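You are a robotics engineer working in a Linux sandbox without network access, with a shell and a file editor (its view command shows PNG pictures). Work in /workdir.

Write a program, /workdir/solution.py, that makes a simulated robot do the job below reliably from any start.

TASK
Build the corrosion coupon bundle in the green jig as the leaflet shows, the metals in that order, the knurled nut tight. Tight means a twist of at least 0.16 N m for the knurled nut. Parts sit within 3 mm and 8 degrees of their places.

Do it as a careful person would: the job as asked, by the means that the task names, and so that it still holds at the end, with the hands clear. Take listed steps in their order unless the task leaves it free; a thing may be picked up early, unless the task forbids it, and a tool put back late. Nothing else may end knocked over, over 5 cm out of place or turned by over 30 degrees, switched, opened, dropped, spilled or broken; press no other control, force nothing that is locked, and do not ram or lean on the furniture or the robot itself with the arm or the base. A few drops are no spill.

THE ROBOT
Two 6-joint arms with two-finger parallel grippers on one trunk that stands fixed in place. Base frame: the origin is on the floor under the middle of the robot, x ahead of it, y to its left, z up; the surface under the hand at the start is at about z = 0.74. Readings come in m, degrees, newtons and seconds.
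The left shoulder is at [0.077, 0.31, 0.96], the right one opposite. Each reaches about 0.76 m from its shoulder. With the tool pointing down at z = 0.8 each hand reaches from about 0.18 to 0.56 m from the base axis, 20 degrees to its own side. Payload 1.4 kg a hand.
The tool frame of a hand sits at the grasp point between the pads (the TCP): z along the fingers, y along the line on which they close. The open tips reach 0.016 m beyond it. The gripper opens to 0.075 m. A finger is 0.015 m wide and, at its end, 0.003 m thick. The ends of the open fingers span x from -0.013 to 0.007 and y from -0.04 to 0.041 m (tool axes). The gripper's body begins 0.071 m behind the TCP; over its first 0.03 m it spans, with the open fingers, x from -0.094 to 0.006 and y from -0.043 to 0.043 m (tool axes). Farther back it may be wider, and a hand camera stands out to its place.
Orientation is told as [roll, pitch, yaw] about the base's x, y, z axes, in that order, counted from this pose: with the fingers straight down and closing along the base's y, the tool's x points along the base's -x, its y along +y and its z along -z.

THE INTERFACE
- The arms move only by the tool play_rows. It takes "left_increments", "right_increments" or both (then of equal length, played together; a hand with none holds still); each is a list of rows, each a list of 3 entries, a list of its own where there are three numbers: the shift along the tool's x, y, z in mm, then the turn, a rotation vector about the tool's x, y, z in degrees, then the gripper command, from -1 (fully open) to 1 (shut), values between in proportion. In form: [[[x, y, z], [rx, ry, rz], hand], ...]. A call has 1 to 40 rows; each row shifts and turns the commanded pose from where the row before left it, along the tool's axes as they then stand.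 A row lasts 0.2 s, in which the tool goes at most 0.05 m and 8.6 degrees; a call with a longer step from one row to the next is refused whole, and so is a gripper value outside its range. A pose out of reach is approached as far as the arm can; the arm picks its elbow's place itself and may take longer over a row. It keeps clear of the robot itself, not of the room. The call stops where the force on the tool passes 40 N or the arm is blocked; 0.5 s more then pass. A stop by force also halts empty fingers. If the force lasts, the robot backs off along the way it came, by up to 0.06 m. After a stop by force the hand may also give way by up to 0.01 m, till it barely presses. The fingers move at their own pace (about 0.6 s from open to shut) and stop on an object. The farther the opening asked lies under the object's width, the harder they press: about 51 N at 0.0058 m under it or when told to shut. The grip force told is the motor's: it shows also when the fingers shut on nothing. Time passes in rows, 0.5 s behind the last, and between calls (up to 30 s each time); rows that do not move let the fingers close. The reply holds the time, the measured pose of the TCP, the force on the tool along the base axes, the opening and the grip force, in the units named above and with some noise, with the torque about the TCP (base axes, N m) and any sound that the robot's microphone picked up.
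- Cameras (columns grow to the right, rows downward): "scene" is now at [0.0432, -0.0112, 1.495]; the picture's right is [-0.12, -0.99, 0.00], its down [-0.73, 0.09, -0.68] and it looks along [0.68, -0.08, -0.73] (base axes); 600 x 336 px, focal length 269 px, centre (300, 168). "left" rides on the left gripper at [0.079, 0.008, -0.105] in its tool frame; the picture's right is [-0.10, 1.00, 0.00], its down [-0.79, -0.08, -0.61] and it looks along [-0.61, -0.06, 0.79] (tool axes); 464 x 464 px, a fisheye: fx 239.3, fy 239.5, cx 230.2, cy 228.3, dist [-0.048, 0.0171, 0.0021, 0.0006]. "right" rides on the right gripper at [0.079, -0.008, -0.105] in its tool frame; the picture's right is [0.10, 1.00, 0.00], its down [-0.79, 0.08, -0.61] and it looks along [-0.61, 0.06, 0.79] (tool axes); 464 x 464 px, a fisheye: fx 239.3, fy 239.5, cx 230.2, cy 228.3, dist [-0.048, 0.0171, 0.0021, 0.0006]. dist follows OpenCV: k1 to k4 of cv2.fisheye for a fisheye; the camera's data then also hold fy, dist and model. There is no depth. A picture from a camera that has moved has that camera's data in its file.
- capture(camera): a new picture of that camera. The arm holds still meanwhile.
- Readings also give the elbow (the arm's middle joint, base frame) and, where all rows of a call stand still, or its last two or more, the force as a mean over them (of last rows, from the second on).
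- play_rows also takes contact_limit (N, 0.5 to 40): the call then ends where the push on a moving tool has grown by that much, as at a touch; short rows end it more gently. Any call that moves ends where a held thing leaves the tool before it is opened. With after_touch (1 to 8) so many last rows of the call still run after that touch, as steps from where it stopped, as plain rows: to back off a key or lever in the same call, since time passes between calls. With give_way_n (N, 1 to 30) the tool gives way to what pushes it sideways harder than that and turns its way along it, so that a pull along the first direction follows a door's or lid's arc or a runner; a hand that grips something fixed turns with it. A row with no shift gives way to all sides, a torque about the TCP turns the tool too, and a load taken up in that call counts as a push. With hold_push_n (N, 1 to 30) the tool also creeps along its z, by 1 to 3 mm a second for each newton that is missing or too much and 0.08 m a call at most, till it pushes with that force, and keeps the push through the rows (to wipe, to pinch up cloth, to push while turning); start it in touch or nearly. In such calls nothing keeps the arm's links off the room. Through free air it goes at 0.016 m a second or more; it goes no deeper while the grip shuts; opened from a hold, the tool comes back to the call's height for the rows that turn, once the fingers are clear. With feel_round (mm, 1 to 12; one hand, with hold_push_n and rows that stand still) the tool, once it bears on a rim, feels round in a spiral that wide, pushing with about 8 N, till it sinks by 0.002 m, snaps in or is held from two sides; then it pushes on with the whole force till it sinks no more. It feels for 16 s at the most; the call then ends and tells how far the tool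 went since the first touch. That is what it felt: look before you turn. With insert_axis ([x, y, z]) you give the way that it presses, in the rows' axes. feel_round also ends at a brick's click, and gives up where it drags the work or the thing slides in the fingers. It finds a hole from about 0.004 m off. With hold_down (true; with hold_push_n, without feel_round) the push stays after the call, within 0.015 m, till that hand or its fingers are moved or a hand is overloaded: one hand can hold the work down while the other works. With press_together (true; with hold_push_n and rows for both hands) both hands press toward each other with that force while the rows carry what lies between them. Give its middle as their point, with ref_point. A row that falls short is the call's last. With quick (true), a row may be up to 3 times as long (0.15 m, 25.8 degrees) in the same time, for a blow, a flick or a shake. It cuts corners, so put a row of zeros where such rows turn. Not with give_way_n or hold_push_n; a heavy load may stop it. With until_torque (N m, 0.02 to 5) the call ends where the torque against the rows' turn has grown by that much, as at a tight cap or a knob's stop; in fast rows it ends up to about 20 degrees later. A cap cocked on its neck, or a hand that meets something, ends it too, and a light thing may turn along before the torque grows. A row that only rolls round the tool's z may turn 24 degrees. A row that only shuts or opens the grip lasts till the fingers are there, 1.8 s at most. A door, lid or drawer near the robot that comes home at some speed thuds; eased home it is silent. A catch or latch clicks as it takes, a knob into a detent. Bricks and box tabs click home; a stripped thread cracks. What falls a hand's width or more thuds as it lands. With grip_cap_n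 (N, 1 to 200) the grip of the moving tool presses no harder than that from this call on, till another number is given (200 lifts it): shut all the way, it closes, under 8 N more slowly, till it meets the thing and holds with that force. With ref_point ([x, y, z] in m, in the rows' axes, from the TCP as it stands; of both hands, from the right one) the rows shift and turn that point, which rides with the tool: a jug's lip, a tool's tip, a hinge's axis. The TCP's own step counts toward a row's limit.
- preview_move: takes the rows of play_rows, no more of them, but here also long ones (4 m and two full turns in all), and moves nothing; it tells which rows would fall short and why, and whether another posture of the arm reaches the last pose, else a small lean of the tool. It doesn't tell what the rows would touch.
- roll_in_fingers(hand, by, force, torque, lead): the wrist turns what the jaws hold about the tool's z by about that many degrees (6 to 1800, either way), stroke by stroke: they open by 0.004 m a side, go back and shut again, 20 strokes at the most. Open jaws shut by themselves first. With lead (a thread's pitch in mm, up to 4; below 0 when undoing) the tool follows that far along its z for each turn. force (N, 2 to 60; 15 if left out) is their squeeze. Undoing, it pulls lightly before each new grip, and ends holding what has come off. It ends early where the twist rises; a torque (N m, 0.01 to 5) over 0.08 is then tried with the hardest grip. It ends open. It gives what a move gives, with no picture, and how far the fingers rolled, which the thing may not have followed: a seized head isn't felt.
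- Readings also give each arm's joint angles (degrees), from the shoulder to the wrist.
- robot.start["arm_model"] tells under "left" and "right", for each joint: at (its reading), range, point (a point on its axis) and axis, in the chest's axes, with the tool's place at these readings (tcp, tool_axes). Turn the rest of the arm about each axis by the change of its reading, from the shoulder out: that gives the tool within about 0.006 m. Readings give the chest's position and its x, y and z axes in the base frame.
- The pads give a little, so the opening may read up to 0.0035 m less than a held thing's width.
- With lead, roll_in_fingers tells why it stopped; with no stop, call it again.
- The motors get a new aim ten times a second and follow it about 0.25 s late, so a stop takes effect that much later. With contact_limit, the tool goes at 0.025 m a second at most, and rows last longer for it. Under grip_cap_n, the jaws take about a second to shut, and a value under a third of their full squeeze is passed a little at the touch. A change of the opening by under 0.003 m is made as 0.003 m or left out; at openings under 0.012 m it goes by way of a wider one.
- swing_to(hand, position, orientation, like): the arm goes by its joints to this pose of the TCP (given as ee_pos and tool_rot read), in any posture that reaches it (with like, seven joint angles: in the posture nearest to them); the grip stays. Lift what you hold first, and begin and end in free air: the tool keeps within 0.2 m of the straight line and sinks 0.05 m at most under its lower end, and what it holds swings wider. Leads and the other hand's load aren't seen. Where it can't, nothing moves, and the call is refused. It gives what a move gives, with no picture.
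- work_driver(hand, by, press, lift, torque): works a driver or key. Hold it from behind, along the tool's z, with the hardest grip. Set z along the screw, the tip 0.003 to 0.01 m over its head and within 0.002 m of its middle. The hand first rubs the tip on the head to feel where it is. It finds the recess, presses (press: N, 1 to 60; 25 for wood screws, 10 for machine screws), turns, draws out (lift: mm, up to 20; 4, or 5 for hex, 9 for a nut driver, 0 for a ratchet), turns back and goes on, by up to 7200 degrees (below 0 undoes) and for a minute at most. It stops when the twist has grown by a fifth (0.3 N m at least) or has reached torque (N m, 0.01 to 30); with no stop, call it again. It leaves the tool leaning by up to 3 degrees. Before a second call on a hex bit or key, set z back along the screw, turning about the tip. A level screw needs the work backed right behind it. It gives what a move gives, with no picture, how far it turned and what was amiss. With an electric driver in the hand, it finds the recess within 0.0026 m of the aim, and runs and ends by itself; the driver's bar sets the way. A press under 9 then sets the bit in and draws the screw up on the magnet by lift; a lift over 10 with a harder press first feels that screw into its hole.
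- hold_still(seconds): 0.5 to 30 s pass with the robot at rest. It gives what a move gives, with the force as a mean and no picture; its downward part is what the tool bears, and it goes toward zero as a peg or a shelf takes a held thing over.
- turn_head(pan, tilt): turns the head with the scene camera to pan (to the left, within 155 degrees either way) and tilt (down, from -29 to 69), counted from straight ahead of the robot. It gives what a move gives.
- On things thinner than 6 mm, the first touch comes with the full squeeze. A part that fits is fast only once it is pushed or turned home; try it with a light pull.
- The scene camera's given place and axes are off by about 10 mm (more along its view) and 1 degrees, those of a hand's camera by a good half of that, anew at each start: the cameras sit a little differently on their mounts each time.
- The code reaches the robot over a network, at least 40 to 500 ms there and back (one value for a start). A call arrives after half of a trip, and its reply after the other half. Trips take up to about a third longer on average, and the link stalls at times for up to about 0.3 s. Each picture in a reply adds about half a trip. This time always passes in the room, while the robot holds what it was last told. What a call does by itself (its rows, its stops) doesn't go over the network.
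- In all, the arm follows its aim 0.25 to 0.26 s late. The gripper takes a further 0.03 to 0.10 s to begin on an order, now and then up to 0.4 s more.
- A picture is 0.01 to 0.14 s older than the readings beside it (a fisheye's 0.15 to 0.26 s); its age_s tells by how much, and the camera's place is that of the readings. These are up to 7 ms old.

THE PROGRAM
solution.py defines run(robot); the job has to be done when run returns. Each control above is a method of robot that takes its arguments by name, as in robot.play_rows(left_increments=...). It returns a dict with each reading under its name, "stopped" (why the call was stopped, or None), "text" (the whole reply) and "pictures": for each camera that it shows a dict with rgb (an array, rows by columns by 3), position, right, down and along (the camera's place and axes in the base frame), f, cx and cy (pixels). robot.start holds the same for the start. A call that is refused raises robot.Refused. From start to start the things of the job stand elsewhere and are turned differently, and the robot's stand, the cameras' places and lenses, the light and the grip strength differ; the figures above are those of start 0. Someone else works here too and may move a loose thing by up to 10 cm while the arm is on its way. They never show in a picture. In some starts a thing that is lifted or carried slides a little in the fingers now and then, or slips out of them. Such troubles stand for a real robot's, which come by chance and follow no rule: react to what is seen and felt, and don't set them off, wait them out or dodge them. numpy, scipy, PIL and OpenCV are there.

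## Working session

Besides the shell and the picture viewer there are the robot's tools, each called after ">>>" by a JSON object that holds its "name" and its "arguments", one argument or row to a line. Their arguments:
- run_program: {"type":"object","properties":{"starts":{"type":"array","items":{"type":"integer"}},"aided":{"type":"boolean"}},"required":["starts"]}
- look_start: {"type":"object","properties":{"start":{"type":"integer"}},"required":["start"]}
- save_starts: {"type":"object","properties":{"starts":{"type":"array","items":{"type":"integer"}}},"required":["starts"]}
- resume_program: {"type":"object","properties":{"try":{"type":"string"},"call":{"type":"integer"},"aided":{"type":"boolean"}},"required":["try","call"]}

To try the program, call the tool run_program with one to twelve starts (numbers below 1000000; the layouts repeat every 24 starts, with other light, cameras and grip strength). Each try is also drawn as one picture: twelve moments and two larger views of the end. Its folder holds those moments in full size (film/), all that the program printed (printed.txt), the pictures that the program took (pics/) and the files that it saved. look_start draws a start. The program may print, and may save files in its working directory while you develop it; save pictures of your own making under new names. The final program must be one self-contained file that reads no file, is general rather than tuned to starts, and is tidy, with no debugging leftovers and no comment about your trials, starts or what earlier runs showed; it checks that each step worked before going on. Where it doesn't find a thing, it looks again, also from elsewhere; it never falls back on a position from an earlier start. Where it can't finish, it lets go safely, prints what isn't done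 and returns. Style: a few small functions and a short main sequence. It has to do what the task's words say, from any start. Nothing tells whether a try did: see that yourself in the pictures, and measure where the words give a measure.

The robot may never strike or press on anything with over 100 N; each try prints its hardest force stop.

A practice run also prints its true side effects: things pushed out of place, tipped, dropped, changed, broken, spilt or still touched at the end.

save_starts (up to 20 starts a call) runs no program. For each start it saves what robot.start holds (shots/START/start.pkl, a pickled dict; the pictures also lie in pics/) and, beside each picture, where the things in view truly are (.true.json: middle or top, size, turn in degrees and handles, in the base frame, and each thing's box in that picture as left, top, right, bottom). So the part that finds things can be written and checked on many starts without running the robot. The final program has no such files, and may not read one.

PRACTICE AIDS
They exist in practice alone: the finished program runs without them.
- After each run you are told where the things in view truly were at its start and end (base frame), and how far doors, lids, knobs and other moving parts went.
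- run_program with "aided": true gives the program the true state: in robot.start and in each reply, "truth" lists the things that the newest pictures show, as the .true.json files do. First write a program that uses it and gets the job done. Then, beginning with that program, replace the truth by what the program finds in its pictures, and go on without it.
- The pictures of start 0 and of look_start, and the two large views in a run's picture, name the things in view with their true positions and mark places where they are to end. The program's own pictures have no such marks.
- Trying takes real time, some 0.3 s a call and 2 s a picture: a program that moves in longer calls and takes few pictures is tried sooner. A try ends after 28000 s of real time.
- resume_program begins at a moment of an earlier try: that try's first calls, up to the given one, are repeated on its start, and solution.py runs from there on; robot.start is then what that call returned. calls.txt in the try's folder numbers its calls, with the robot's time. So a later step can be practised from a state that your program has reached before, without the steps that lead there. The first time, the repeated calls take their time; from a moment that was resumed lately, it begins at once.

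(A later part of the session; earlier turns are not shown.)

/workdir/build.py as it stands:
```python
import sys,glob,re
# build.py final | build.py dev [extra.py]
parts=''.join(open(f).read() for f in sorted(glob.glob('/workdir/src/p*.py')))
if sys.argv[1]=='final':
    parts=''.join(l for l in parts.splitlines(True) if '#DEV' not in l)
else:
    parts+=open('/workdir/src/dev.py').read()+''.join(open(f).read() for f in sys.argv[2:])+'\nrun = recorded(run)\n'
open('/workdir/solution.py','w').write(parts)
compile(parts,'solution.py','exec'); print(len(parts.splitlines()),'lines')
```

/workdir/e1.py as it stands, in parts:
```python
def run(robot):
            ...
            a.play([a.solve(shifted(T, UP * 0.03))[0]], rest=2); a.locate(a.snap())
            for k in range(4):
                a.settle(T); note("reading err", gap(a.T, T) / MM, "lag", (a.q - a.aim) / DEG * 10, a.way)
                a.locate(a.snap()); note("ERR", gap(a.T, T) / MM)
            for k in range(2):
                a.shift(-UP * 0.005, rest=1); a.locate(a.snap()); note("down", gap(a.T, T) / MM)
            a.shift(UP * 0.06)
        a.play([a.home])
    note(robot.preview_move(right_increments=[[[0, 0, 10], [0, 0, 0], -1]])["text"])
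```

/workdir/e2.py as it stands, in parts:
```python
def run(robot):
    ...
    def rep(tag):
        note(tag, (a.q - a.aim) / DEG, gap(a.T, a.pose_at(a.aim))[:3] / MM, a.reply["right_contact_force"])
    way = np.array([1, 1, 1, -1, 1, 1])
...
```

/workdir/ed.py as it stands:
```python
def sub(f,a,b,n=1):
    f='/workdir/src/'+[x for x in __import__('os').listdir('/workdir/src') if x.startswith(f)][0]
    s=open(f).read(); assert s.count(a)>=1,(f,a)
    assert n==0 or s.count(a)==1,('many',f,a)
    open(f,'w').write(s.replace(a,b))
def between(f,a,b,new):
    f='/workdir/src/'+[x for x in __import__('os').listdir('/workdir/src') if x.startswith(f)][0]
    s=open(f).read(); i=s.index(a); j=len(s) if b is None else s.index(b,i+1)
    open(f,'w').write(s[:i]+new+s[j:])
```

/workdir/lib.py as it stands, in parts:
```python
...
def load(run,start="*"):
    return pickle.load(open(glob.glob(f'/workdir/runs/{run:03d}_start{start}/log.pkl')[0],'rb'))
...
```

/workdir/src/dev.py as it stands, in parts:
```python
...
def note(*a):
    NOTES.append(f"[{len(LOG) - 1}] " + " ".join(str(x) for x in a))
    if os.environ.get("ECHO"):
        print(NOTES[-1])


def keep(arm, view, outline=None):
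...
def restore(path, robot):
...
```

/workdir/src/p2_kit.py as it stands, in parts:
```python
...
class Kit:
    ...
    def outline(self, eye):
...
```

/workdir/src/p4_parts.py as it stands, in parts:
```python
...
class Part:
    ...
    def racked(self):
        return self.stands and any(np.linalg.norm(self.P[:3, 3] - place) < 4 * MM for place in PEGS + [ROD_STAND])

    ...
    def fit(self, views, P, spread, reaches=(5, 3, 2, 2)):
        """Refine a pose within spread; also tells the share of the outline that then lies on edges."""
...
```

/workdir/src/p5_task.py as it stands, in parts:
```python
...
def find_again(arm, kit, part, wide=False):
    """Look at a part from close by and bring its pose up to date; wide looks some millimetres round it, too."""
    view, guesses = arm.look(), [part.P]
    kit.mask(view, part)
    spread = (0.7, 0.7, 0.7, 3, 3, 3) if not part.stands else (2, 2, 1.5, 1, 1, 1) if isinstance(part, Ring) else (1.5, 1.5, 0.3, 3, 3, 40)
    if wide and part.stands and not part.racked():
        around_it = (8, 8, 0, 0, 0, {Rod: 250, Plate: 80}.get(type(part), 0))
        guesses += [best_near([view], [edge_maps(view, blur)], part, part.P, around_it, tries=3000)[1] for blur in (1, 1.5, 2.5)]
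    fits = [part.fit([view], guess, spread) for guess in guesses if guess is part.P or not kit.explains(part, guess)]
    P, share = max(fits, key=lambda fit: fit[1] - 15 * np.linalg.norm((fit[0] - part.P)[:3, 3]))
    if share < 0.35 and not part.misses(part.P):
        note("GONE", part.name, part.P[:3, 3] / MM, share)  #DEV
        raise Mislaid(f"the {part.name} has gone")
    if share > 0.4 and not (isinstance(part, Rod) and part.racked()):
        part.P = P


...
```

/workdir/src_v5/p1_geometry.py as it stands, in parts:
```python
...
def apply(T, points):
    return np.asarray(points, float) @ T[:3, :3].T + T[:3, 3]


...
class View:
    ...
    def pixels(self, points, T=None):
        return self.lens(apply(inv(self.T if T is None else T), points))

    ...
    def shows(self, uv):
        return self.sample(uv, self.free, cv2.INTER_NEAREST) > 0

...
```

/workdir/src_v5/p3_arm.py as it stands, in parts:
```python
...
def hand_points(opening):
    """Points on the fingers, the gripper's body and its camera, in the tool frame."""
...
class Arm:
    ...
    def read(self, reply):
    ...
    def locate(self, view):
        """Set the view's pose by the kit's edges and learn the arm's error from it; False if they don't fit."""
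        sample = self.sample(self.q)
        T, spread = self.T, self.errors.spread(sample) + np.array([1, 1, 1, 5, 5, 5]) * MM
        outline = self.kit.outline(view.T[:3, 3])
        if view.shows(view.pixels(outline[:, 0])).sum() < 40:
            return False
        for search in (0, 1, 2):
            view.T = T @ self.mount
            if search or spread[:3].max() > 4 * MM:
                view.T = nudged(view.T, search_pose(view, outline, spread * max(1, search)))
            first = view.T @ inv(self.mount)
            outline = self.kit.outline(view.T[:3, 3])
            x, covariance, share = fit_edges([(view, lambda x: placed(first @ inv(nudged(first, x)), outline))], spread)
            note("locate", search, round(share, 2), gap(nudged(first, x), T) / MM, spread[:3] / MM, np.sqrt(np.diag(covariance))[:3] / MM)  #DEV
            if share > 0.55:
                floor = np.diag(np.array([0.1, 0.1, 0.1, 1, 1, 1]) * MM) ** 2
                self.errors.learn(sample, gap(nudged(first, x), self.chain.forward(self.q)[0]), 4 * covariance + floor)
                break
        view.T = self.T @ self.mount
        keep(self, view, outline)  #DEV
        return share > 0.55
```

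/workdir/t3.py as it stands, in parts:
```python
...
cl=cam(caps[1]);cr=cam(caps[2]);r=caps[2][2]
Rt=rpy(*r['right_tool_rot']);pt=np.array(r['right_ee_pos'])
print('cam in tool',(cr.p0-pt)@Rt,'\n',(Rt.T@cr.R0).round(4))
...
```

View /workdir/v/a.png

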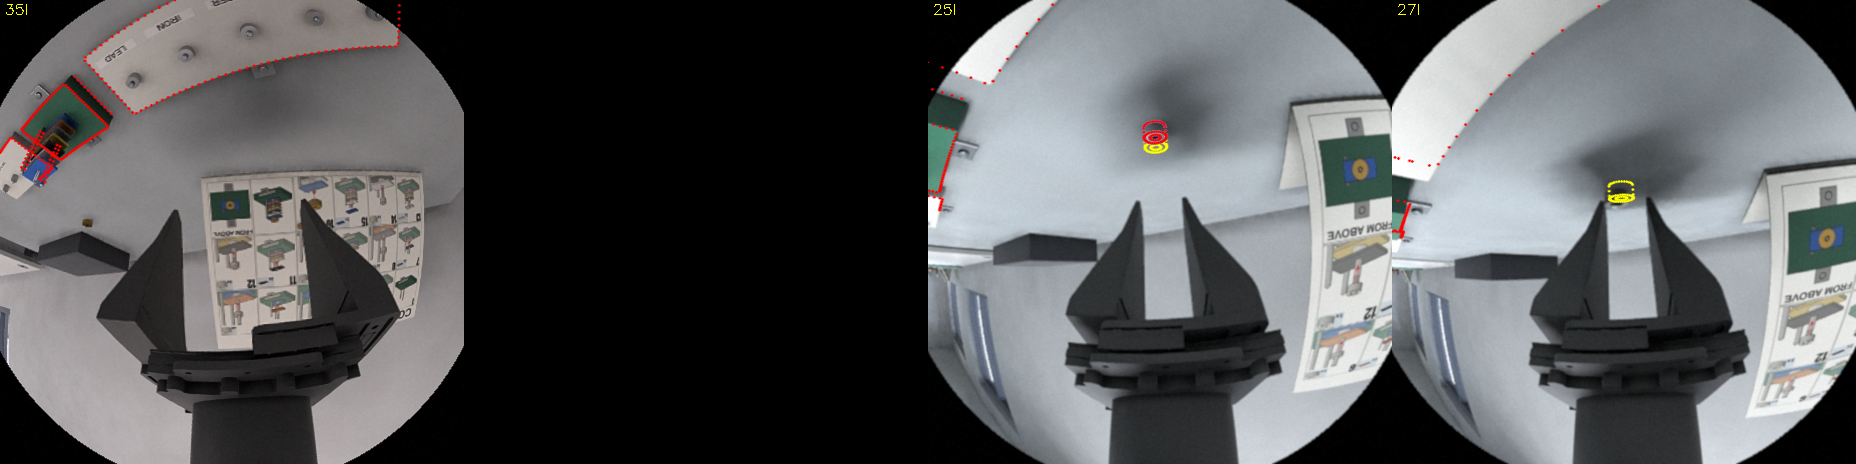

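```bash
cd /workdir && export OMP_NUM_THREADS=1 && cat > p2.py <<'E'
from ed import *
sub('p3','''        if view.shows(view.pixels(outline[:, 0])).sum() < 40:
            return False
        for search in (0, 1, 2):
''','''        seen = view.shows(view.pixels(outline[:, 0])).sum()
        if seen < 40:
            return
        for search in range(3 if seen > 110 else 1):
''')
sub('p3','''learn the arm's error from it; False if they don't fit."""''','''learn the arm's error from it, if enough of them show and fit."""''')
sub('p3','''        keep(self, view, outline)  #DEV
        return share > 0.55
''','''        keep(self, view, outline)  #DEV
''')
sub('p3','''note("locate", search, round(share, 2),''','''note("locate", search, round(share, 2), seen,''')
sub('p5','''wide looks some millimetres round it, too."""''','''wide looks farther round it."""''')
sub('p5','''    if wide and part.stands and not part.racked():
        around_it = (8, 8, 0, 0, 0, {Rod: 250, Plate: 80}.get(type(part), 0))
''','''    if (wide or isinstance(part, Ring)) and part.stands and not part.racked():
        around_it = (8, 8, 0, 0, 0, {Rod: 250, Plate: 80}.get(type(part), 0)) if wide else (2, 2, 2.5, 0, 0, 0)
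''')
E
python p2.py && grep -n "locate(" src/*.py && python build.py dev
```

```text
src/p3_arm.py:288:        self.locate(view)
src/p3_arm.py:309:    def locate(self, view):
1825 lines
```

>>> {"name": "run_program", "arguments": {
  "starts": [101,102,107,109,114,112,96,98,100,103,117,118],
  "aided": true
}}

```text
start 101: the program ran to its end; ended at 1549 s after 734 calls; force stops 0; side effects: none; picture: runs/030_start101/film.png
truly, at the start (base frame, m): tie rod middle [0.511, -0.225, 0.79], turned -90.0 degrees; end plate middle [0.511, -0.285, 0.766], turned 0.0 degrees; copper coupon middle [0.511, 0.135, 0.766], turned 0.0 degrees; spacer middle [0.496, -0.428, 0.744], turned 36.0 degrees; lead coupon middle [0.511, 0.019, 0.766], turned 0.0 degrees; brass coupon middle [0.511, 0.251, 0.766], turned 0.0 degrees; spacer middle [0.393, -0.082, 0.744], turned -38.0 degrees; iron coupon middle [0.511, 0.077, 0.766], turned 0.0 degrees; spacer middle [0.37, 0.069, 0.744], turned 153.0 degrees; aluminium coupon middle [0.511, 0.193, 0.766], turned 0.0 degrees; end plate middle [0.511, -0.343, 0.766], turned 0.0 degrees; knurled nut middle [0.525, -0.491, 0.746], turned 94.0 degrees
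truly, at the end (base frame, m): end plate middle [0.505, -0.1, 0.762], turned -90.0 degrees; copper coupon middle [0.505, -0.1, 0.773], turned 90.0 degrees; lead coupon middle [0.505, -0.1, 0.784], turned 90.0 degrees; brass coupon middle [0.505, -0.1, 0.795], turned 91.0 degrees; iron coupon middle [0.505, -0.1, 0.806], turned 91.0 degrees; aluminium coupon middle [0.505, -0.1, 0.817], turned 92.0 degrees; end plate middle [0.504, -0.1, 0.828], turned 93.0 degrees; knurled nut middle [0.505, -0.1, 0.837], turned 145.0 degrees
The bundle is built and the nut is tight.
calls 735 real s 2883 cpu 291

start 102: the program ran to its end; ended at 562 s after 266 calls; force stops 0; side effects: none; picture: runs/030_start102/film.png
truly, at the start (base frame, m): tie rod middle [0.511, -0.225, 0.79], turned -90.0 degrees; end plate middle [0.511, -0.285, 0.766], turned 0.0 degrees; copper coupon middle [0.511, 0.135, 0.766], turned 0.0 degrees; lead coupon middle [0.511, 0.019, 0.766], turned 0.0 degrees; brass coupon middle [0.511, 0.251, 0.766], turned 0.0 degrees; spacer middle [0.35, 0.166, 0.744], turned -149.0 degrees; iron coupon middle [0.511, 0.077, 0.766], turned 0.0 degrees; aluminium coupon middle [0.511, 0.193, 0.766], turned 0.0 degrees; spacer middle [0.403, -0.082, 0.744], turned 175.0 degrees; end plate middle [0.511, -0.343, 0.766], turned 0.0 degrees; knurled nut middle [0.447, -0.494, 0.746], turned -168.0 degrees
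truly, at the end (base frame, m): tie rod middle [0.471, -0.23, 0.757], turned -83.0 degrees; end plate middle [0.511, -0.285, 0.766], turned 0.0 degrees; spacer middle [0.617, -0.096, 0.744], turned -168.0 degrees; copper coupon middle [0.511, 0.135, 0.766], turned 0.0 degrees; spacer middle [0.592, -0.216, 0.744], turned -56.0 degrees; lead coupon middle [0.511, 0.019, 0.766], turned 0.0 degrees; spacer middle [0.69, -0.017, 0.744], turned 109.0 degrees; brass coupon middle [0.511, 0.251, 0.766], turned 0.0 degrees; spacer middle [0.35, 0.166, 0.744], turned -149.0 degrees; iron coupon middle [0.511, 0.077, 0.766], turned 0.0 degrees; spacer middle [0.614, 0.214, 0.744], turned -121.0 degrees; aluminium coupon middle [0.511, 0.193, 0.766], turned 0.0 degrees; spacer middle [0.403, -0.082, 0.744], turned 175.0 degrees; end plate middle [0.511, -0.343, 0.766], turned 0.0 degrees; knurled nut middle [0.447, -0.494, 0.746], turned -168.0 degrees
Not done: no tie rod was found where the fingers can take it. Built in so far: nothing.
calls 267 real s 680 cpu 123

start 107: the program ran to its end; ended at 1263 s after 562 calls; force stops 0; side effects: none; picture: runs/030_start107/film.png
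truly, at the start (base frame, m): tie rod middle [0.511, -0.175, 0.79], turned -90.0 degrees; end plate middle [0.511, -0.235, 0.766], turned 0.0 degrees; copper coupon middle [0.511, 0.185, 0.766], turned 0.0 degrees; spacer middle [0.407, -0.445, 0.744], turned -162.0 degrees; lead coupon middle [0.511, 0.069, 0.766], turned 0.0 degrees; brass coupon middle [0.511, 0.301, 0.766], turned 0.0 degrees; spacer middle [0.361, 0.288, 0.744], turned -102.0 degrees; iron coupon middle [0.511, 0.127, 0.766], turned 0.0 degrees; aluminium coupon middle [0.511, 0.243, 0.766], turned 0.0 degrees; end plate middle [0.511, -0.293, 0.766], turned 0.0 degrees; knurled nut middle [0.357, -0.339, 0.746], turned 143.0 degrees
truly, at the end (base frame, m): end plate middle [0.505, -0.05, 0.762], turned -91.0 degrees; copper coupon middle [0.505, -0.05, 0.773], turned 90.0 degrees; lead coupon middle [0.505, -0.05, 0.784], turned 91.0 degrees; brass coupon middle [0.505, -0.05, 0.795], turned -89.0 degrees; iron coupon middle [0.505, -0.05, 0.806], turned 91.0 degrees; spacer middle [0.505, -0.05, 0.823], turned -143.0 degrees; aluminium coupon middle [0.505, -0.05, 0.817], turned 91.0 degrees; end plate middle [0.505, -0.05, 0.828], turned -89.0 degrees; knurled nut middle [0.505, -0.05, 0.837], turned 177.0 degrees
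The bundle is built and the nut is tight.
calls 563 real s 2693 cpu 189

start 109: the program ran to its end; ended at 1760 s after 784 calls; force stops 0; side effects: none; picture: runs/030_start109/film.png
truly, at the start (base frame, m): tie rod middle [0.511, -0.225, 0.79], turned -90.0 degrees; end plate middle [0.511, -0.285, 0.766], turned 0.0 degrees; copper coupon middle [0.511, 0.135, 0.766], turned 0.0 degrees; lead coupon middle [0.511, 0.019, 0.766], turned 0.0 degrees; spacer middle [0.444, -0.156, 0.744], turned 104.0 degrees; brass coupon middle [0.511, 0.251, 0.766], turned 0.0 degrees; spacer middle [0.316, 0.19, 0.744], turned -173.0 degrees; iron coupon middle [0.511, 0.077, 0.766], turned 0.0 degrees; spacer middle [0.421, 0.267, 0.744], turned 157.0 degrees; aluminium coupon middle [0.511, 0.193, 0.766], turned 0.0 degrees; end plate middle [0.511, -0.343, 0.766], turned 0.0 degrees; knurled nut middle [0.779, -0.332, 0.746], turned -2.0 degrees
truly, at the end (base frame, m): tie rod middle [0.505, -0.1, 0.795], turned -93.0 degrees; end plate middle [0.505, -0.1, 0.762], turned -90.0 degrees; copper coupon middle [0.505, -0.1, 0.773], turned 92.0 degrees; lead coupon middle [0.505, -0.1, 0.784], turned 92.0 degrees; brass coupon middle [0.505, -0.1, 0.795], turned 92.0 degrees; iron coupon middle [0.505, -0.1, 0.806], turned -89.0 degrees; spacer middle [0.505, -0.1, 0.823], turned 114.0 degrees; aluminium coupon middle [0.505, -0.1, 0.817], turned 90.0 degrees; end plate middle [0.505, -0.1, 0.828], turned 88.0 degrees; knurled nut middle [0.505, -0.1, 0.837], turned -13.0 degrees
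The bundle is built and the nut is tight.
calls 785 real s 3158 cpu 272

start 114: the program ran to its end; ended at 1344 s after 637 calls; force stops 0; side effects: none; picture: runs/030_start114/film.png
truly, at the start (base frame, m): tie rod middle [0.511, -0.225, 0.79], turned -90.0 degrees; end plate middle [0.511, -0.285, 0.766], turned 0.0 degrees; spacer middle [0.374, -0.198, 0.744], turned -134.0 degrees; copper coupon middle [0.511, 0.135, 0.766], turned 0.0 degrees; spacer middle [0.456, -0.041, 0.744], turned -50.0 degrees; lead coupon middle [0.511, 0.019, 0.766], turned 0.0 degrees; brass coupon middle [0.511, 0.251, 0.766], turned 0.0 degrees; spacer middle [0.41, 0.173, 0.744], turned -11.0 degrees; iron coupon middle [0.511, 0.077, 0.766], turned 0.0 degrees; aluminium coupon middle [0.511, 0.193, 0.766], turned 0.0 degrees; end plate middle [0.511, -0.343, 0.766], turned 0.0 degrees; knurled nut middle [0.362, -0.292, 0.746], turned -27.0 degrees
truly, at the end (base frame, m): end plate middle [0.505, -0.1, 0.762], turned -90.0 degrees; copper coupon middle [0.505, -0.1, 0.773], turned 90.0 degrees; lead coupon middle [0.505, -0.1, 0.784], turned 90.0 degrees; brass coupon middle [0.505, -0.101, 0.795], turned 88.0 degrees; iron coupon middle [0.505, -0.1, 0.806], turned 88.0 degrees; aluminium coupon middle [0.505, -0.1, 0.817], turned 88.0 degrees; end plate middle [0.505, -0.1, 0.828], turned 88.0 degrees; knurled nut middle [0.505, -0.1, 0.839], turned -46.0 degrees
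Not done: the nut is not on the rod. Built in so far: tie rod, end plate, spacer, copper coupon, spacer, lead coupon, spacer, brass coupon, spacer, iron coupon, spacer, aluminium coupon, spacer, end plate, knurled nut.
calls 638 real s 2406 cpu 299

start 112: the program ran to its end; ended at 1268 s after 598 calls; force stops 0; side effects: none; picture: runs/030_start112/film.png
truly, at the start (base frame, m): tie rod middle [0.511, -0.125, 0.79], turned -90.0 degrees; end plate middle [0.511, -0.185, 0.766], turned 0.0 degrees; spacer middle [0.462, -0.318, 0.744], turned 4.0 degrees; copper coupon middle [0.511, 0.235, 0.766], turned 0.0 degrees; spacer middle [0.548, -0.376, 0.744], turned -88.0 degrees; lead coupon middle [0.511, 0.119, 0.766], turned 0.0 degrees; spacer middle [0.508, -0.439, 0.744], turned 11.0 degrees; brass coupon middle [0.511, 0.351, 0.766], turned 0.0 degrees; iron coupon middle [0.511, 0.177, 0.766], turned 0.0 degrees; spacer middle [0.431, 0.047, 0.744], turned -123.0 degrees; aluminium coupon middle [0.511, 0.293, 0.766], turned 0.0 degrees; end plate middle [0.511, -0.243, 0.766], turned 0.0 degrees
truly, at the end (base frame, m): end plate middle [0.505, 0.0, 0.762], turned -89.0 degrees; copper coupon middle [0.505, 0.0, 0.773], turned 91.0 degrees; lead coupon middle [0.505, 0.0, 0.784], turned 92.0 degrees; brass coupon middle [0.505, 0.0, 0.795], turned -88.0 degrees; iron coupon middle [0.505, 0.0, 0.806], turned 92.0 degrees; aluminium coupon middle [0.505, 0.0, 0.817], turned -88.0 degrees; end plate middle [0.504, 0.0, 0.828], turned -88.0 degrees; knurled nut middle [0.505, 0.0, 0.837], turned 132.0 degrees
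The bundle is built and the nut is tight.
calls 599 real s 3272 cpu 156

start 96: the program ran to its end; ended at 1243 s after 587 calls; force stops 3, the hardest at 50 N; side effects: cb nut is still touched; picture: runs/030_start96/film.png
truly, at the start (base frame, m): tie rod middle [0.511, -0.175, 0.79], turned -90.0 degrees; end plate middle [0.511, -0.235, 0.766], turned 0.0 degrees; copper coupon middle [0.511, 0.185, 0.766], turned 0.0 degrees; spacer middle [0.444, -0.38, 0.744], turned -129.0 degrees; lead coupon middle [0.511, 0.069, 0.766], turned 0.0 degrees; spacer middle [0.42, -0.276, 0.744], turned -74.0 degrees; brass coupon middle [0.511, 0.301, 0.766], turned 0.0 degrees; iron coupon middle [0.511, 0.127, 0.766], turned 0.0 degrees; spacer middle [0.409, -0.002, 0.744], turned -167.0 degrees; aluminium coupon middle [0.511, 0.243, 0.766], turned 0.0 degrees; end plate middle [0.511, -0.293, 0.766], turned 0.0 degrees; knurled nut middle [0.591, -0.136, 0.746], turned -152.0 degrees
truly, at the end (base frame, m): end plate middle [0.505, -0.05, 0.762], turned -90.0 degrees; spacer middle [0.505, -0.05, 0.8], turned -113.0 degrees; copper coupon middle [0.505, -0.051, 0.773], turned 89.0 degrees; lead coupon middle [0.505, -0.051, 0.784], turned 90.0 degrees; brass coupon middle [0.505, -0.051, 0.795], turned 89.0 degrees; spacer middle [0.505, -0.05, 0.811], turned 172.0 degrees; iron coupon middle [0.505, -0.051, 0.806], turned 89.0 degrees; aluminium coupon middle [0.505, -0.05, 0.817], turned 90.0 degrees; spacer middle [0.505, -0.05, 0.823], turned -20.0 degrees; end plate middle [0.505, -0.049, 0.828], turned -89.0 degrees; knurled nut middle [0.322, -0.01, 0.85], turned -83.0 degrees
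Not done: the right arm was stopped on its way. Built in so far: tie rod, end plate, spacer, copper coupon, spacer, lead coupon, spacer, brass coupon, spacer, iron coupon, spacer, aluminium coupon, spacer, end plate.
Hands not clear: the right arm was stopped on its way
calls 588 real s 1463 cpu 205

start 98: the program ran to its end; ended at 1253 s after 574 calls; force stops 0; side effects: none; picture: runs/030_start98/film.png
truly, at the start (base frame, m): tie rod middle [0.511, -0.125, 0.79], turned -90.0 degrees; end plate middle [0.511, -0.185, 0.766], turned 0.0 degrees; copper coupon middle [0.511, 0.235, 0.766], turned 0.0 degrees; lead coupon middle [0.511, 0.119, 0.766], turned 0.0 degrees; brass coupon middle [0.511, 0.351, 0.766], turned 0.0 degrees; spacer middle [0.341, 0.343, 0.744], turned 20.0 degrees; iron coupon middle [0.511, 0.177, 0.766], turned 0.0 degrees; spacer middle [0.351, 0.106, 0.744], turned -114.0 degrees; aluminium coupon middle [0.511, 0.293, 0.766], turned 0.0 degrees; spacer middle [0.518, 0.469, 0.744], turned -106.0 degrees; end plate middle [0.511, -0.243, 0.766], turned 0.0 degrees; knurled nut middle [0.378, -0.162, 0.746], turned 164.0 degrees
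truly, at the end (base frame, m): end plate middle [0.505, 0.0, 0.762], turned -88.0 degrees; copper coupon middle [0.505, 0.0, 0.773], turned 92.0 degrees; lead coupon middle [0.505, 0.0, 0.784], turned 92.0 degrees; brass coupon middle [0.505, 0.0, 0.795], turned -89.0 degrees; iron coupon middle [0.505, 0.0, 0.806], turned 91.0 degrees; aluminium coupon middle [0.505, 0.0, 0.817], turned 91.0 degrees; end plate middle [0.505, 0.0, 0.828], turned -88.0 degrees; knurled nut middle [0.505, 0.0, 0.837], turned 176.0 degrees
The bundle is built and the nut is tight.
calls 575 real s 2892 cpu 137

start 100: the program ran to its end; ended at 1149 s after 584 calls; force stops 0; side effects: none; picture: runs/030_start100/film.png
truly, at the start (base frame, m): tie rod middle [0.511, -0.075, 0.79], turned -90.0 degrees; end plate middle [0.511, -0.135, 0.766], turned 0.0 degrees; copper coupon middle [0.511, 0.285, 0.766], turned 0.0 degrees; spacer middle [0.428, 0.1, 0.744], turned -83.0 degrees; lead coupon middle [0.511, 0.169, 0.766], turned 0.0 degrees; spacer middle [0.413, -0.262, 0.744], turned 125.0 degrees; brass coupon middle [0.511, 0.401, 0.766], turned 0.0 degrees; iron coupon middle [0.511, 0.227, 0.766], turned 0.0 degrees; spacer middle [0.425, 0.329, 0.744], turned -1.0 degrees; aluminium coupon middle [0.511, 0.343, 0.766], turned 0.0 degrees; end plate middle [0.511, -0.193, 0.766], turned 0.0 degrees; knurled nut middle [0.572, -0.011, 0.746], turned -122.0 degrees
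truly, at the end (base frame, m): end plate middle [0.505, 0.05, 0.762], turned -91.0 degrees; copper coupon middle [0.505, 0.05, 0.773], turned 88.0 degrees; lead coupon middle [0.505, 0.05, 0.784], turned 88.0 degrees; brass coupon middle [0.505, 0.05, 0.795], turned -91.0 degrees; iron coupon middle [0.505, 0.05, 0.806], turned 90.0 degrees; aluminium coupon middle [0.505, 0.05, 0.817], turned -90.0 degrees; end plate middle [0.504, 0.051, 0.828], turned -55.0 degrees; knurled nut middle [0.504, 0.05, 0.837], turned -149.0 degrees
The bundle is built and the nut is tight.
calls 585 real s 2972 cpu 149

start 103: the program ran to its end; ended at 1114 s after 576 calls; force stops 0; side effects: none; picture: runs/030_start103/film.png
truly, at the start (base frame, m): tie rod middle [0.511, -0.175, 0.79], turned -90.0 degrees; end plate middle [0.511, -0.235, 0.766], turned 0.0 degrees; spacer middle [0.389, -0.443, 0.744], turned -91.0 degrees; copper coupon middle [0.511, 0.185, 0.766], turned 0.0 degrees; lead coupon middle [0.511, 0.069, 0.766], turned 0.0 degrees; brass coupon middle [0.511, 0.301, 0.766], turned 0.0 degrees; spacer middle [0.596, 0.314, 0.744], turned 60.0 degrees; iron coupon middle [0.511, 0.127, 0.766], turned 0.0 degrees; spacer middle [0.399, -0.111, 0.744], turned 117.0 degrees; aluminium coupon middle [0.511, 0.243, 0.766], turned 0.0 degrees; spacer middle [0.327, 0.145, 0.744], turned -141.0 degrees; end plate middle [0.511, -0.293, 0.766], turned 0.0 degrees; knurled nut middle [0.613, -0.146, 0.746], turned -19.0 degrees
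truly, at the end (base frame, m): tie rod middle [0.505, -0.05, 0.795], turned -94.0 degrees; end plate middle [0.505, -0.05, 0.762], turned -89.0 degrees; copper coupon middle [0.505, -0.05, 0.773], turned 91.0 degrees; lead coupon middle [0.505, -0.05, 0.784], turned 92.0 degrees; brass coupon middle [0.505, -0.05, 0.795], turned 91.0 degrees; iron coupon middle [0.505, -0.05, 0.806], turned 91.0 degrees; aluminium coupon middle [0.505, -0.05, 0.817], turned 91.0 degrees; end plate middle [0.505, -0.05, 0.828], turned 90.0 degrees; knurled nut middle [0.505, -0.05, 0.837], turned 8.0 degrees
The bundle is built and the nut is tight.
calls 577 real s 2633 cpu 114

start 117: the program ran to its end; ended at 1342 s after 536 calls; force stops 0; side effects: none; picture: runs/030_start117/film.png
truly, at the start (base frame, m): tie rod middle [0.511, -0.125, 0.79], turned -90.0 degrees; end plate middle [0.511, -0.185, 0.766], turned 0.0 degrees; spacer middle [0.337, -0.206, 0.744], turned 146.0 degrees; copper coupon middle [0.511, 0.235, 0.766], turned 0.0 degrees; spacer middle [0.365, -0.03, 0.744], turned -106.0 degrees; lead coupon middle [0.511, 0.119, 0.766], turned 0.0 degrees; brass coupon middle [0.511, 0.351, 0.766], turned 0.0 degrees; spacer middle [0.34, 0.329, 0.744], turned -129.0 degrees; iron coupon middle [0.511, 0.177, 0.766], turned 0.0 degrees; spacer middle [0.41, 0.171, 0.744], turned -142.0 degrees; aluminium coupon middle [0.511, 0.293, 0.766], turned 0.0 degrees; end plate middle [0.511, -0.243, 0.766], turned 0.0 degrees; knurled nut middle [0.6, -0.14, 0.746], turned -134.0 degrees
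truly, at the end (base frame, m): end plate middle [0.505, 0.0, 0.762], turned -91.0 degrees; copper coupon middle [0.505, 0.0, 0.773], turned 90.0 degrees; lead coupon middle [0.505, 0.0, 0.784], turned 89.0 degrees; brass coupon middle [0.505, 0.0, 0.795], turned -91.0 degrees; iron coupon middle [0.505, 0.0, 0.806], turned 89.0 degrees; aluminium coupon middle [0.505, 0.0, 0.817], turned 89.0 degrees; end plate middle [0.505, 0.0, 0.828], turned -90.0 degrees; knurled nut middle [0.505, 0.0, 0.837], turned -127.0 degrees
The bundle is built and the nut is tight.
calls 537 real s 3330 cpu 141

start 118: the program ran to its end; ended at 807 s after 426 calls; force stops 0; side effects: none; picture: runs/030_start118/film.png
truly, at the start (base frame, m): tie rod middle [0.511, -0.125, 0.79], turned -90.0 degrees; end plate middle [0.511, -0.185, 0.766], turned 0.0 degrees; spacer middle [0.397, -0.027, 0.744], turned 78.0 degrees; copper coupon middle [0.511, 0.235, 0.766], turned 0.0 degrees; lead coupon middle [0.511, 0.119, 0.766], turned 0.0 degrees; brass coupon middle [0.511, 0.351, 0.766], turned 0.0 degrees; spacer middle [0.571, 0.407, 0.744], turned -69.0 degrees; iron coupon middle [0.511, 0.177, 0.766], turned 0.0 degrees; aluminium coupon middle [0.511, 0.293, 0.766], turned 0.0 degrees; spacer middle [0.349, 0.237, 0.744], turned 17.0 degrees; end plate middle [0.511, -0.243, 0.766], turned 0.0 degrees; knurled nut middle [0.61, -0.259, 0.746], turned -18.0 degrees
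truly, at the end (base frame, m): tie rod middle [0.505, 0.0, 0.795], turned -90.0 degrees; end plate middle [0.505, 0.0, 0.762], turned -90.0 degrees; copper coupon middle [0.505, 0.0, 0.773], turned 90.0 degrees; lead coupon middle [0.505, 0.0, 0.784], turned 91.0 degrees; brass coupon middle [0.505, 0.0, 0.795], turned -90.0 degrees; iron coupon middle [0.505, -0.001, 0.806], turned 89.0 degrees; aluminium coupon middle [0.511, 0.293, 0.766], turned 0.0 degrees; end plate middle [0.511, -0.243, 0.766], turned 0.0 degrees; knurled nut middle [0.61, -0.259, 0.746], turned -18.0 degrees
Not done: no spacer was found where the fingers can take it. Built in so far: tie rod, end plate, spacer, copper coupon, spacer, lead coupon, spacer, brass coupon, spacer, iron coupon.
calls 427 real s 1053 cpu 133
```

```bash
cd /workdir && f(){ grep -v -E "\] (fit|locate|stock)" runs/030_start$1/notes.txt | awk -F'[][]' -v a=$2 -v b=$3 '$2>=a && $2<=b' | cut -c1-220; }; echo ---96; f 96 540 600; echo ---102; f 102 40 300
```

```text
---96
[553] DRAW knurled nut [ 269.3 -208.1    0.5] right 19 lean/yaw/end [66.  -6.9  0. ] 0 None
[557] hover [ 1.1 -2.1  3.5  1.  -4.1 -3.1]
[559] hover [-0.3 -0.2 -1.1  3.7  6.2  1.7]
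[569] bears [  5.2   2.1  -3.    8.1 -18.9  -2.2] 5.3
[570] drawn [-43.5   7.2  -1.6  14.8 -44.1  -4.3] -0.9
[572] now [ 225.9 -200.1    1.5] true-est knurl [-0.9 -2.9 -2. ] tilt 0
[572] FERRY knurled nut [ 225.9 -200.1    1.5] right 45 lean/yaw/end [51. -0.  0.] 26 False
[576] hover [ 0.4  0.2  0.7  2.9 -1.9 -0.6]
[578] gripped 24.6 2.2 [ 226.6 -202.1    6. ] [ 225.6 -201.2    3.1]
[581] BROKEN OFF 22.6, 12.4, 132.1, 45.4]
[582] BROKEN OFF stopped in row 10 (right hand): the force on the tool passed its limit at 50 N (the readings are from after the stop) (hand on the robot's body); the commanded pose is now the measured one [-190.4   56.6
[583] BROKEN OFF stopped in row 10 (right hand): the force on the tool passed its limit at 49 N (the readings are from after the stop) (hand on the robot's body); the commanded pose is now the measured one [-194.7   48. 
[583] TROUBLE the right arm was stopped on its way
[585] BROKEN OFF stopped in row 10 (right hand): the force on the tool passed its limit at 50 N (the readings are from after the stop) (hand on the robot's body); the commanded pose is now the measured one [-194.1   49.4
[586] BROKEN OFF stopped in row 8 (right hand): the arm was blocked (arm near the robot's body); the commanded pose is now the measured one [-190.8   46.1  144.4] [ 61.4  14.2 119.9  18.4 132.9  46.1]
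[587] BROKEN OFF : [0.1072, -0.214, 1.2121]
---102
[42] colours [-4.2 -2.7 33.6 -5.2 11.6] [-10.1  -9.2  40.4  -4.2  58.6] [ -48.6 -121.5  -33.9    9.8  -15.5]
[42] CHECKPOINT 77
[42] PLAN tie rod [   6. -125.    3.] right 10 lean/yaw/end [ 9. 15. 15.] 6 False
[46] hover [ 0.8 -0.6  0.1 -2.2 -1.4 -8.7]
[48] gripped 4.8 1.0 [  -1.  -126.5   73.5] [   6. -125.    3.]
[49] hold 0.65 [10.1  0.2 84.5] true-est tie r [ 0.2  0.3 -0.4] tilt 0
[51] BROKEN OFF stopped in row 4 (right hand): the held thing left the tool; the commanded pose is now the measured one [   6.9 -123.7  202.5] [ 9.8 45.5 48.7 75.5 89.6 -5.7]
[51] LOST tie rod 0.0 [   6.9 -123.7  202.5]
[83] NEIGHBOURS [('end plate', np.float64(0.72)), ('spacer', np.float64(0.9))]
[83] STILL tie rod 0.31
[83] SEARCH 0.14 [ -34. -131.   17.]
[83] FOUND tie rod [ -33.8 -130.9   17.3] axis [98. 19.  5.] true-est tie r [-0.2  0.9 -0.3] tilt 90
[83] FERRY tie rod [ -79.8 -139.7   15.1] right 130 lean/yaw/end [ 6.  10.9  0. ] 6 True
[87] GONE tie rod [ -79.3 -140.2   15.3] 0.328125
[119] NEIGHBOURS [('end plate', np.float64(0.73))]
[119] STILL tie rod 0.5
[119] SEARCH 0.08 [ -64. -150.   44.]
[191] NEIGHBOURS [('end plate', np.float64(0.7))]
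[191] STILL tie rod 0.46
[191] SEARCH 0.09 [ -69. -149.   47.]
[263] NEIGHBOURS [('end plate', np.float64(0.71))]
[263] STILL tie rod 0.49
[263] SEARCH 0.10 [ -33. -131.   16.] 0.09 [ -33. -130.   16.]
[263] TROUBLE no tie rod was found where the fingers can take it
```

```bash
cd /workdir && f(){ grep -v -E "\] (fit|locate|stock)" runs/030_start$1/notes.txt | awk -F'[][]' -v a=$2 -v b=$3 '$2>=a && $2<=b' | cut -c1-200; }; echo ---114; f 114 590 640; echo ---100; f 100 545 600; echo ---118; grep -E "PLAN|FERRY|DRAW|LOST|GONE|FOUND|STILL|SEARCH|TROUBLE|NEIGH|BROKEN|gripped" runs/030_start118/notes.txt | tail -22 | cut -c1-200
```

```text
---114
[590] knot 0 True [-1.3 -0.5  0.3] twist 0.03 push -0.3 width 50.0
[592] knot 4 True [1.8 0.7 1.8] twist 0.07 push 1.4 width 23.0
[594] knot 0 True [ 0.9 -0.1 -0.1] twist 0.06 push -0.5 width 44.0
[596] knot 4 True [1.7 1.  1.7] twist 0.03 push 0.6 width 24.5
[598] knot 0 True [ 0.8 -0.3 -0.8] twist 0.02 push -0.4 width 43.5
[600] knot 4 True [ 1.4 -0.3  1.6] twist 0.07 push 5.4 width 23.2
[602] knot 0 True [ 0.5  1.  -0. ] twist 0.02 push -0.3 width 44.2
[604] knot 4 True [2.5 0.1 1.4] twist 0.07 push 1.6 width 24.8
[606] knot 0 True [-0.2  0.5  0.3] twist 0.02 push 0.8 width 43.7
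[608] knot 4 True [2.6 0.6 1.5] twist 0.04 push 3.9 width 23.2
[610] knot 0 True [-0.2  1.  -0.7] twist 0.04 push -0.2 width 44.2
[612] knot 4 True [3.3 0.2 2.1] twist 0.07 push 1.2 width 24.8
[614] knot 0 True [-1.8  1.2 -0.2] twist 0.05 push -0.5 width 43.7
[616] knot 4 True [2.9 1.2 1.6] twist 0.02 push 2.8 width 23.2
[618] knot 0 True [ 0.5  1.6 -0.1] twist 0.04 push -0.7 width 44.2
[620] knot 4 True [2.3 1.2 1.5] twist 0.07 push 2.3 width 24.5
[622] knot 0 True [ 0.7  1.5 -0.2] twist 0.01 push -0.4 width 43.5
[624] knot 4 True [2.4 1.2 1.3] twist 0.08 push 3.0 width 23.2
[626] knot 0 True [ 0.2  1.  -1. ] twist 0.04 push -1.1 width 44.2
[628] knot 4 True [2.3 1.3 1.3] twist 0.02 push 6.0 width 24.8
[630] knot 0 True [ 3.6 11.2  1.1] twist -0.02 push 0.2 width 43.7
[631] knot 0 True [2.9 9.8 0.6] twist -0.04 push 1.3 width 43.7
[632] knot 0 True [1.8 8.6 0.2] twist -0.03 push 1.5 width 43.7
[633] knot 0 True [1.3 7.5 1.2] twist -0.04 push 0.3 width 43.7
[634] TROUBLE the nut is not on the rod
---100
[546] knot 0 True [-1.5 -0.8  0.9] twist 0.02 push -0.5 width 44.1
[548] tighten 2.4 -0.02 0.06 23.9 -0.4
[549] tighten 2.8 0.02 0.06 23.9 0.4
[550] tighten 3.2 0.04 0.06 23.9 0.4
[551] tighten 3.6 0.01 0.06 23.9 0.5
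[552] tighten 4.0 0.01 0.06 23.9 0.6
[553] tighten 4.4 0.02 0.06 23.9 0.1
[554] tighten 4.8 0.0 0.06 23.9 0.2
[555] tighten 5.2 0.0 0.06 23.9 -0.4
[556] tighten 5.6 0.01 0.06 23.9 0.4
[557] tighten 6.0 0.01 0.06 23.9 -0.9
[558] tighten 6.4 -0.01 0.06 23.9 0.9
[559] tighten 6.8 0.03 0.06 23.9 0.0
[560] tighten 7.2 0.01 0.06 23.9 0.2
[562] knot 0 True [-1.8 -0.6  0.1] twist 0.05 push 0.7 width 44.1
[564] knot 4 True [ 0.6 -0.7  3.6] twist 0.08 push 0.9 width 24.5
[566] knot 0 True [-0.5 -1.2  1.2] twist 0.08 push -0.9 width 43.5
[568] BROKEN OFF stopped in row 15 (left hand): the torque grew by the amount asked; the commanded pose is now the measured one [ -0.1   2.4 111.6] [ 30.3  57.6  46.6  65.1  80.9 -45.3]
[568] knot 4 False [-0.3 -0.5  3. ] twist -0.04 push 4.1 width 23.2
[570] knot 0 True [-0.9 -1.   0.1] twist 0.03 push -0.4 width 44.1
[572] tighten 2.4 -0.02 0.06 23.4 -0.1
[573] tighten 2.8 0.04 0.06 23.2 0.5
[574] tighten 3.2 0.11 0.06 23.2 -0.4
[575] tighten 3.6 0.15 0.06 23.0 0.1
[576] tighten 4.0 0.2 0.06 23.0 -0.1
[577] tighten 4.4 0.25 0.06 23.0 -0.1
[578] tighten 4.8 0.3 0.06 23.0 0.6
[581] NUT 0.3025 [ 0.1  0.  90.7] 0.8636363636363636 true-est knurl [-1.1 -0.1 -0.2] tilt 1
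[581] TOP [ 0.9  1.1 86.1] -2.9974388242686745 0.30701754385964913
---118
[65] PLAN end plate [   6. -185.   24.] right 130 lean/yaw/end [21. 90.  0.] 51 False
[71] gripped 49.8 4.2 [   6.4 -188.4   20.7] [   5.9 -184.2   23.4]
[85] PLAN spacer [-108.   -27.1    0.2] right 26 lean/yaw/end [21. 30.  0.] 14 True
[93] gripped 13.0 11.6 [-109.8  -28.4    1.1] [-106.3  -26.    -2.1]
[108] PLAN copper coupon [  6. 235.  24.] left 133 lean/yaw/end [ 24. -90.   0.] 51 False
[115] gripped 49.6 3.0 [  6.3 239.1  20.2] [  6.  234.2  23.6]
[132] PLAN spacer [-155.5  237.     0.8] left 29 lean/yaw/end [ 21. -15. -15.] 14 True
[139] gripped 12.6 8.0 [-157.6  237.7    1.5] [-154.8  237.1    0.7]
[161] PLAN lead coupon [  6. 119.  24.] left 132 lean/yaw/end [ 24. -90.   0.] 51 False
[167] gripped 49.6 4.2 [  6.3 123.2  20.3] [  5.9 118.2  23.5]
[184] PLAN spacer [ 67.  407.7  -0.3] left 29 lean/yaw/end [ 21.  15. -15.] 14 True
[195] gripped 13.0 6.5 [ 62.5 407.    0.3] [ 64.4 406.9   2. ]
[211] PLAN brass coupon [  6. 351.  24.] left 133 lean/yaw/end [24. 90.  0.] 51 False
[217] gripped 49.4 3.3 [  7.  348.2  20.8] [  5.8 352.2  23.6]
[232] DRAW spacer [193.7  89.9  -0.1] left 4 lean/yaw/end [ 54.  -18.3   0. ] 0 None
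[247] FERRY spacer [152.9 105.5   1.9] left 33 lean/yaw/end [ 39. -15.   0.] 14 True
[255] gripped 12.8 3.4 [150.9 104.3   1. ] [150.  105.7   0.3]
[266] PLAN spacer [-168.    14.8    0. ] right 26 lean/yaw/end [21. 45.  0.] 14 True
[275] gripped 12.8 10.1 [-167.    18.5    4.3] [-164.2   19.1    0.6]
[316] PLAN iron coupon [  6. 177.  24.] left 133 lean/yaw/end [ 24. -90.   0.] 51 False
[323] gripped 49.4 3.3 [  6.4 180.5  19.6] [  6.  175.6  23.6]
[423] TROUBLE no spacer was found where the fingers can take it
```

```bash
cd /workdir && export OMP_NUM_THREADS=1 && grep -E "PLAN|FERRY|DRAW|LOST|GONE|FOUND|STILL|SEARCH|TROUBLE|NEIGH" runs/030_start96/notes.txt | tail -9 | cut -c1-200; python - <<'E'
from lib import *
log,kept=load(30,96)
arms,kit,steps,w=restore('runs/030_start96/cp_42.pkl',None); arm=arms[1]
for n in range(580,588):
    name,k,r=log[n]; arm.read(r)
    H=apply(arm.reading,hand_points(0.026)); i=np.linalg.norm(H[:,:2],axis=1).argmin()
    print(n,len(k.get('right_increments',[])),r['right_ee_pos'],r['right_tool_rot'],r['right_contact_force'],'nearest hand pt',H[i]*1000,'elbow',r['right_elbow'],'|',r['text'][:260].replace('\n',' ') if 'reach' in r['text'] else '')
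    if 'reach' in r['text']: print('   ',r['text'][r['text'].find('reach')-30:][:300])
E
```

```text
[445] PLAN end plate [   6. -243.   24.] right 127 lean/yaw/end [18. 90.  0.] 51 False
[468] PLAN knurled nut [ 86.5 -86.1  -0.2] right 21 lean/yaw/end [21. 15. 30.] 26 True
[479] LOST knurled nut 0.0 [ 36.5 -40.4 153.1]
[511] NEIGHBOURS []
[511] STILL knurled nut 0.08
[511] SEARCH 0.03 [-23. -29.  84.] 0.01 [-37.  48. 102.] 0.01 [-28. -30. 102.] 0.01 [-31.  54.  84.]
[553] DRAW knurled nut [ 269.3 -208.1    0.5] right 19 lean/yaw/end [66.  -6.9  0. ] 0 None
[572] FERRY knurled nut [ 225.9 -200.1    1.5] right 45 lean/yaw/end [51. -0.  0.] 26 False
[583] TROUBLE the right arm was stopped on its way
580 6 [0.7255, -0.2504, 0.7686] [-3.7, -48.5, 4.5] [0.6, 0.3, -3.2] nearest hand pt [ 562.6 -231.3  768.1] elbow [0.333, -0.2747, 1.0299] | 
581 27 [0.319, -0.0123, 0.8582] [-6.9, -48.8, 7.9] [0.6, 0.8, 1.6] nearest hand pt [155.8   3.9 855.6] elbow [0.107, -0.2149, 1.213] | t: 1228.6 left_ee_pos: [0.2665, 0.4761, 1.0615] left_tool_rot: [7.2, -9.9, -0.4] left_contact_force: [0.2, 0.5, -0.2] left_moment: [0.04, -0.02, 0.03] left_width: 0.0745 left_grasp_force: 0.1 left_joint angles: [-35.1, -1.0, 0.0, 86.2, 82.6, 90.2, -34.8] left_
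    149, 1.213]
right hand out of reach, approached as far as the arm can: row 23 (row 23: the arm would meet the robot's body; short by 0.02 m and 0.0 degrees)
right joints allow a turn about the tool's z of: [70.0, -170.0]
chest position: [0.0001, 0.0, 0.96]
chest axes: [[1.0, 0.0, 0.0], [0.0, 1.0, 0.
582 12 [0.3191, -0.003, 0.8501] [-6.0, -47.7, 9.8] [0.9, 0.6, 4.4] nearest hand pt [155.3   5.9 850.9] elbow [0.1101, -0.21, 1.211] | 
583 12 [0.3148, -0.0117, 0.8481] [-8.4, -46.6, 11.9] [2.2, -1.4, 5.5] nearest hand pt [151.   -3.7 850.9] elbow [0.1089, -0.2121, 1.2108] | 
584 0 [0.3153, -0.0126, 0.8489] [-8.2, -46.6, 11.4] [2.3, 3.6, 2.1] nearest hand pt [151.5  -3.6 851.8] elbow [0.1081, -0.2131, 1.212] | 
585 12 [0.3154, -0.0103, 0.8478] [-7.9, -46.6, 11.3] [0.6, -3.1, 7.2] nearest hand pt [151.6  -1.7 850.8] elbow [0.1091, -0.211, 1.211] | 
586 12 [0.3187, -0.0134, 0.8813] [-7.6, -49.0, 7.8] [-0.2, 0.1, -2.2] nearest hand pt [155.7   4.6 877.8] elbow [0.1009, -0.2261, 1.2159] | 
587 7 [0.3173, -0.0147, 0.8577] [-8.6, -48.4, 8.7] [0.5, -0.9, 0.8] nearest hand pt [154.2   2.8 855.4] elbow [0.1072, -0.214, 1.2121] | t: 1242.8 left_ee_pos: [0.2665, 0.4762, 1.0616] left_tool_rot: [7.2, -9.9, -0.4] left_contact_force: [0.4, -0.3, 0.2] left_moment: [-0.01, -0.02, -0.01] left_width: 0.0745 left_grasp_force: 0.0 left_joint angles: [-35.0, -1.0, 0.0, 86.2, 82.6, 90.2, -34.8] lef
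    14, 1.2121]
right hand out of reach, approached as far as the arm can: row 3 (row 3: the arm would meet the robot's body; short by 0.02 m and 1.0 degrees)
right joints allow a turn about the tool's z of: [70.0, -170.0]
chest position: [0.0001, 0.0, 0.96]
chest axes: [[1.0, 0.0, 0.0], [0.0, 1.0, 0.0]
```

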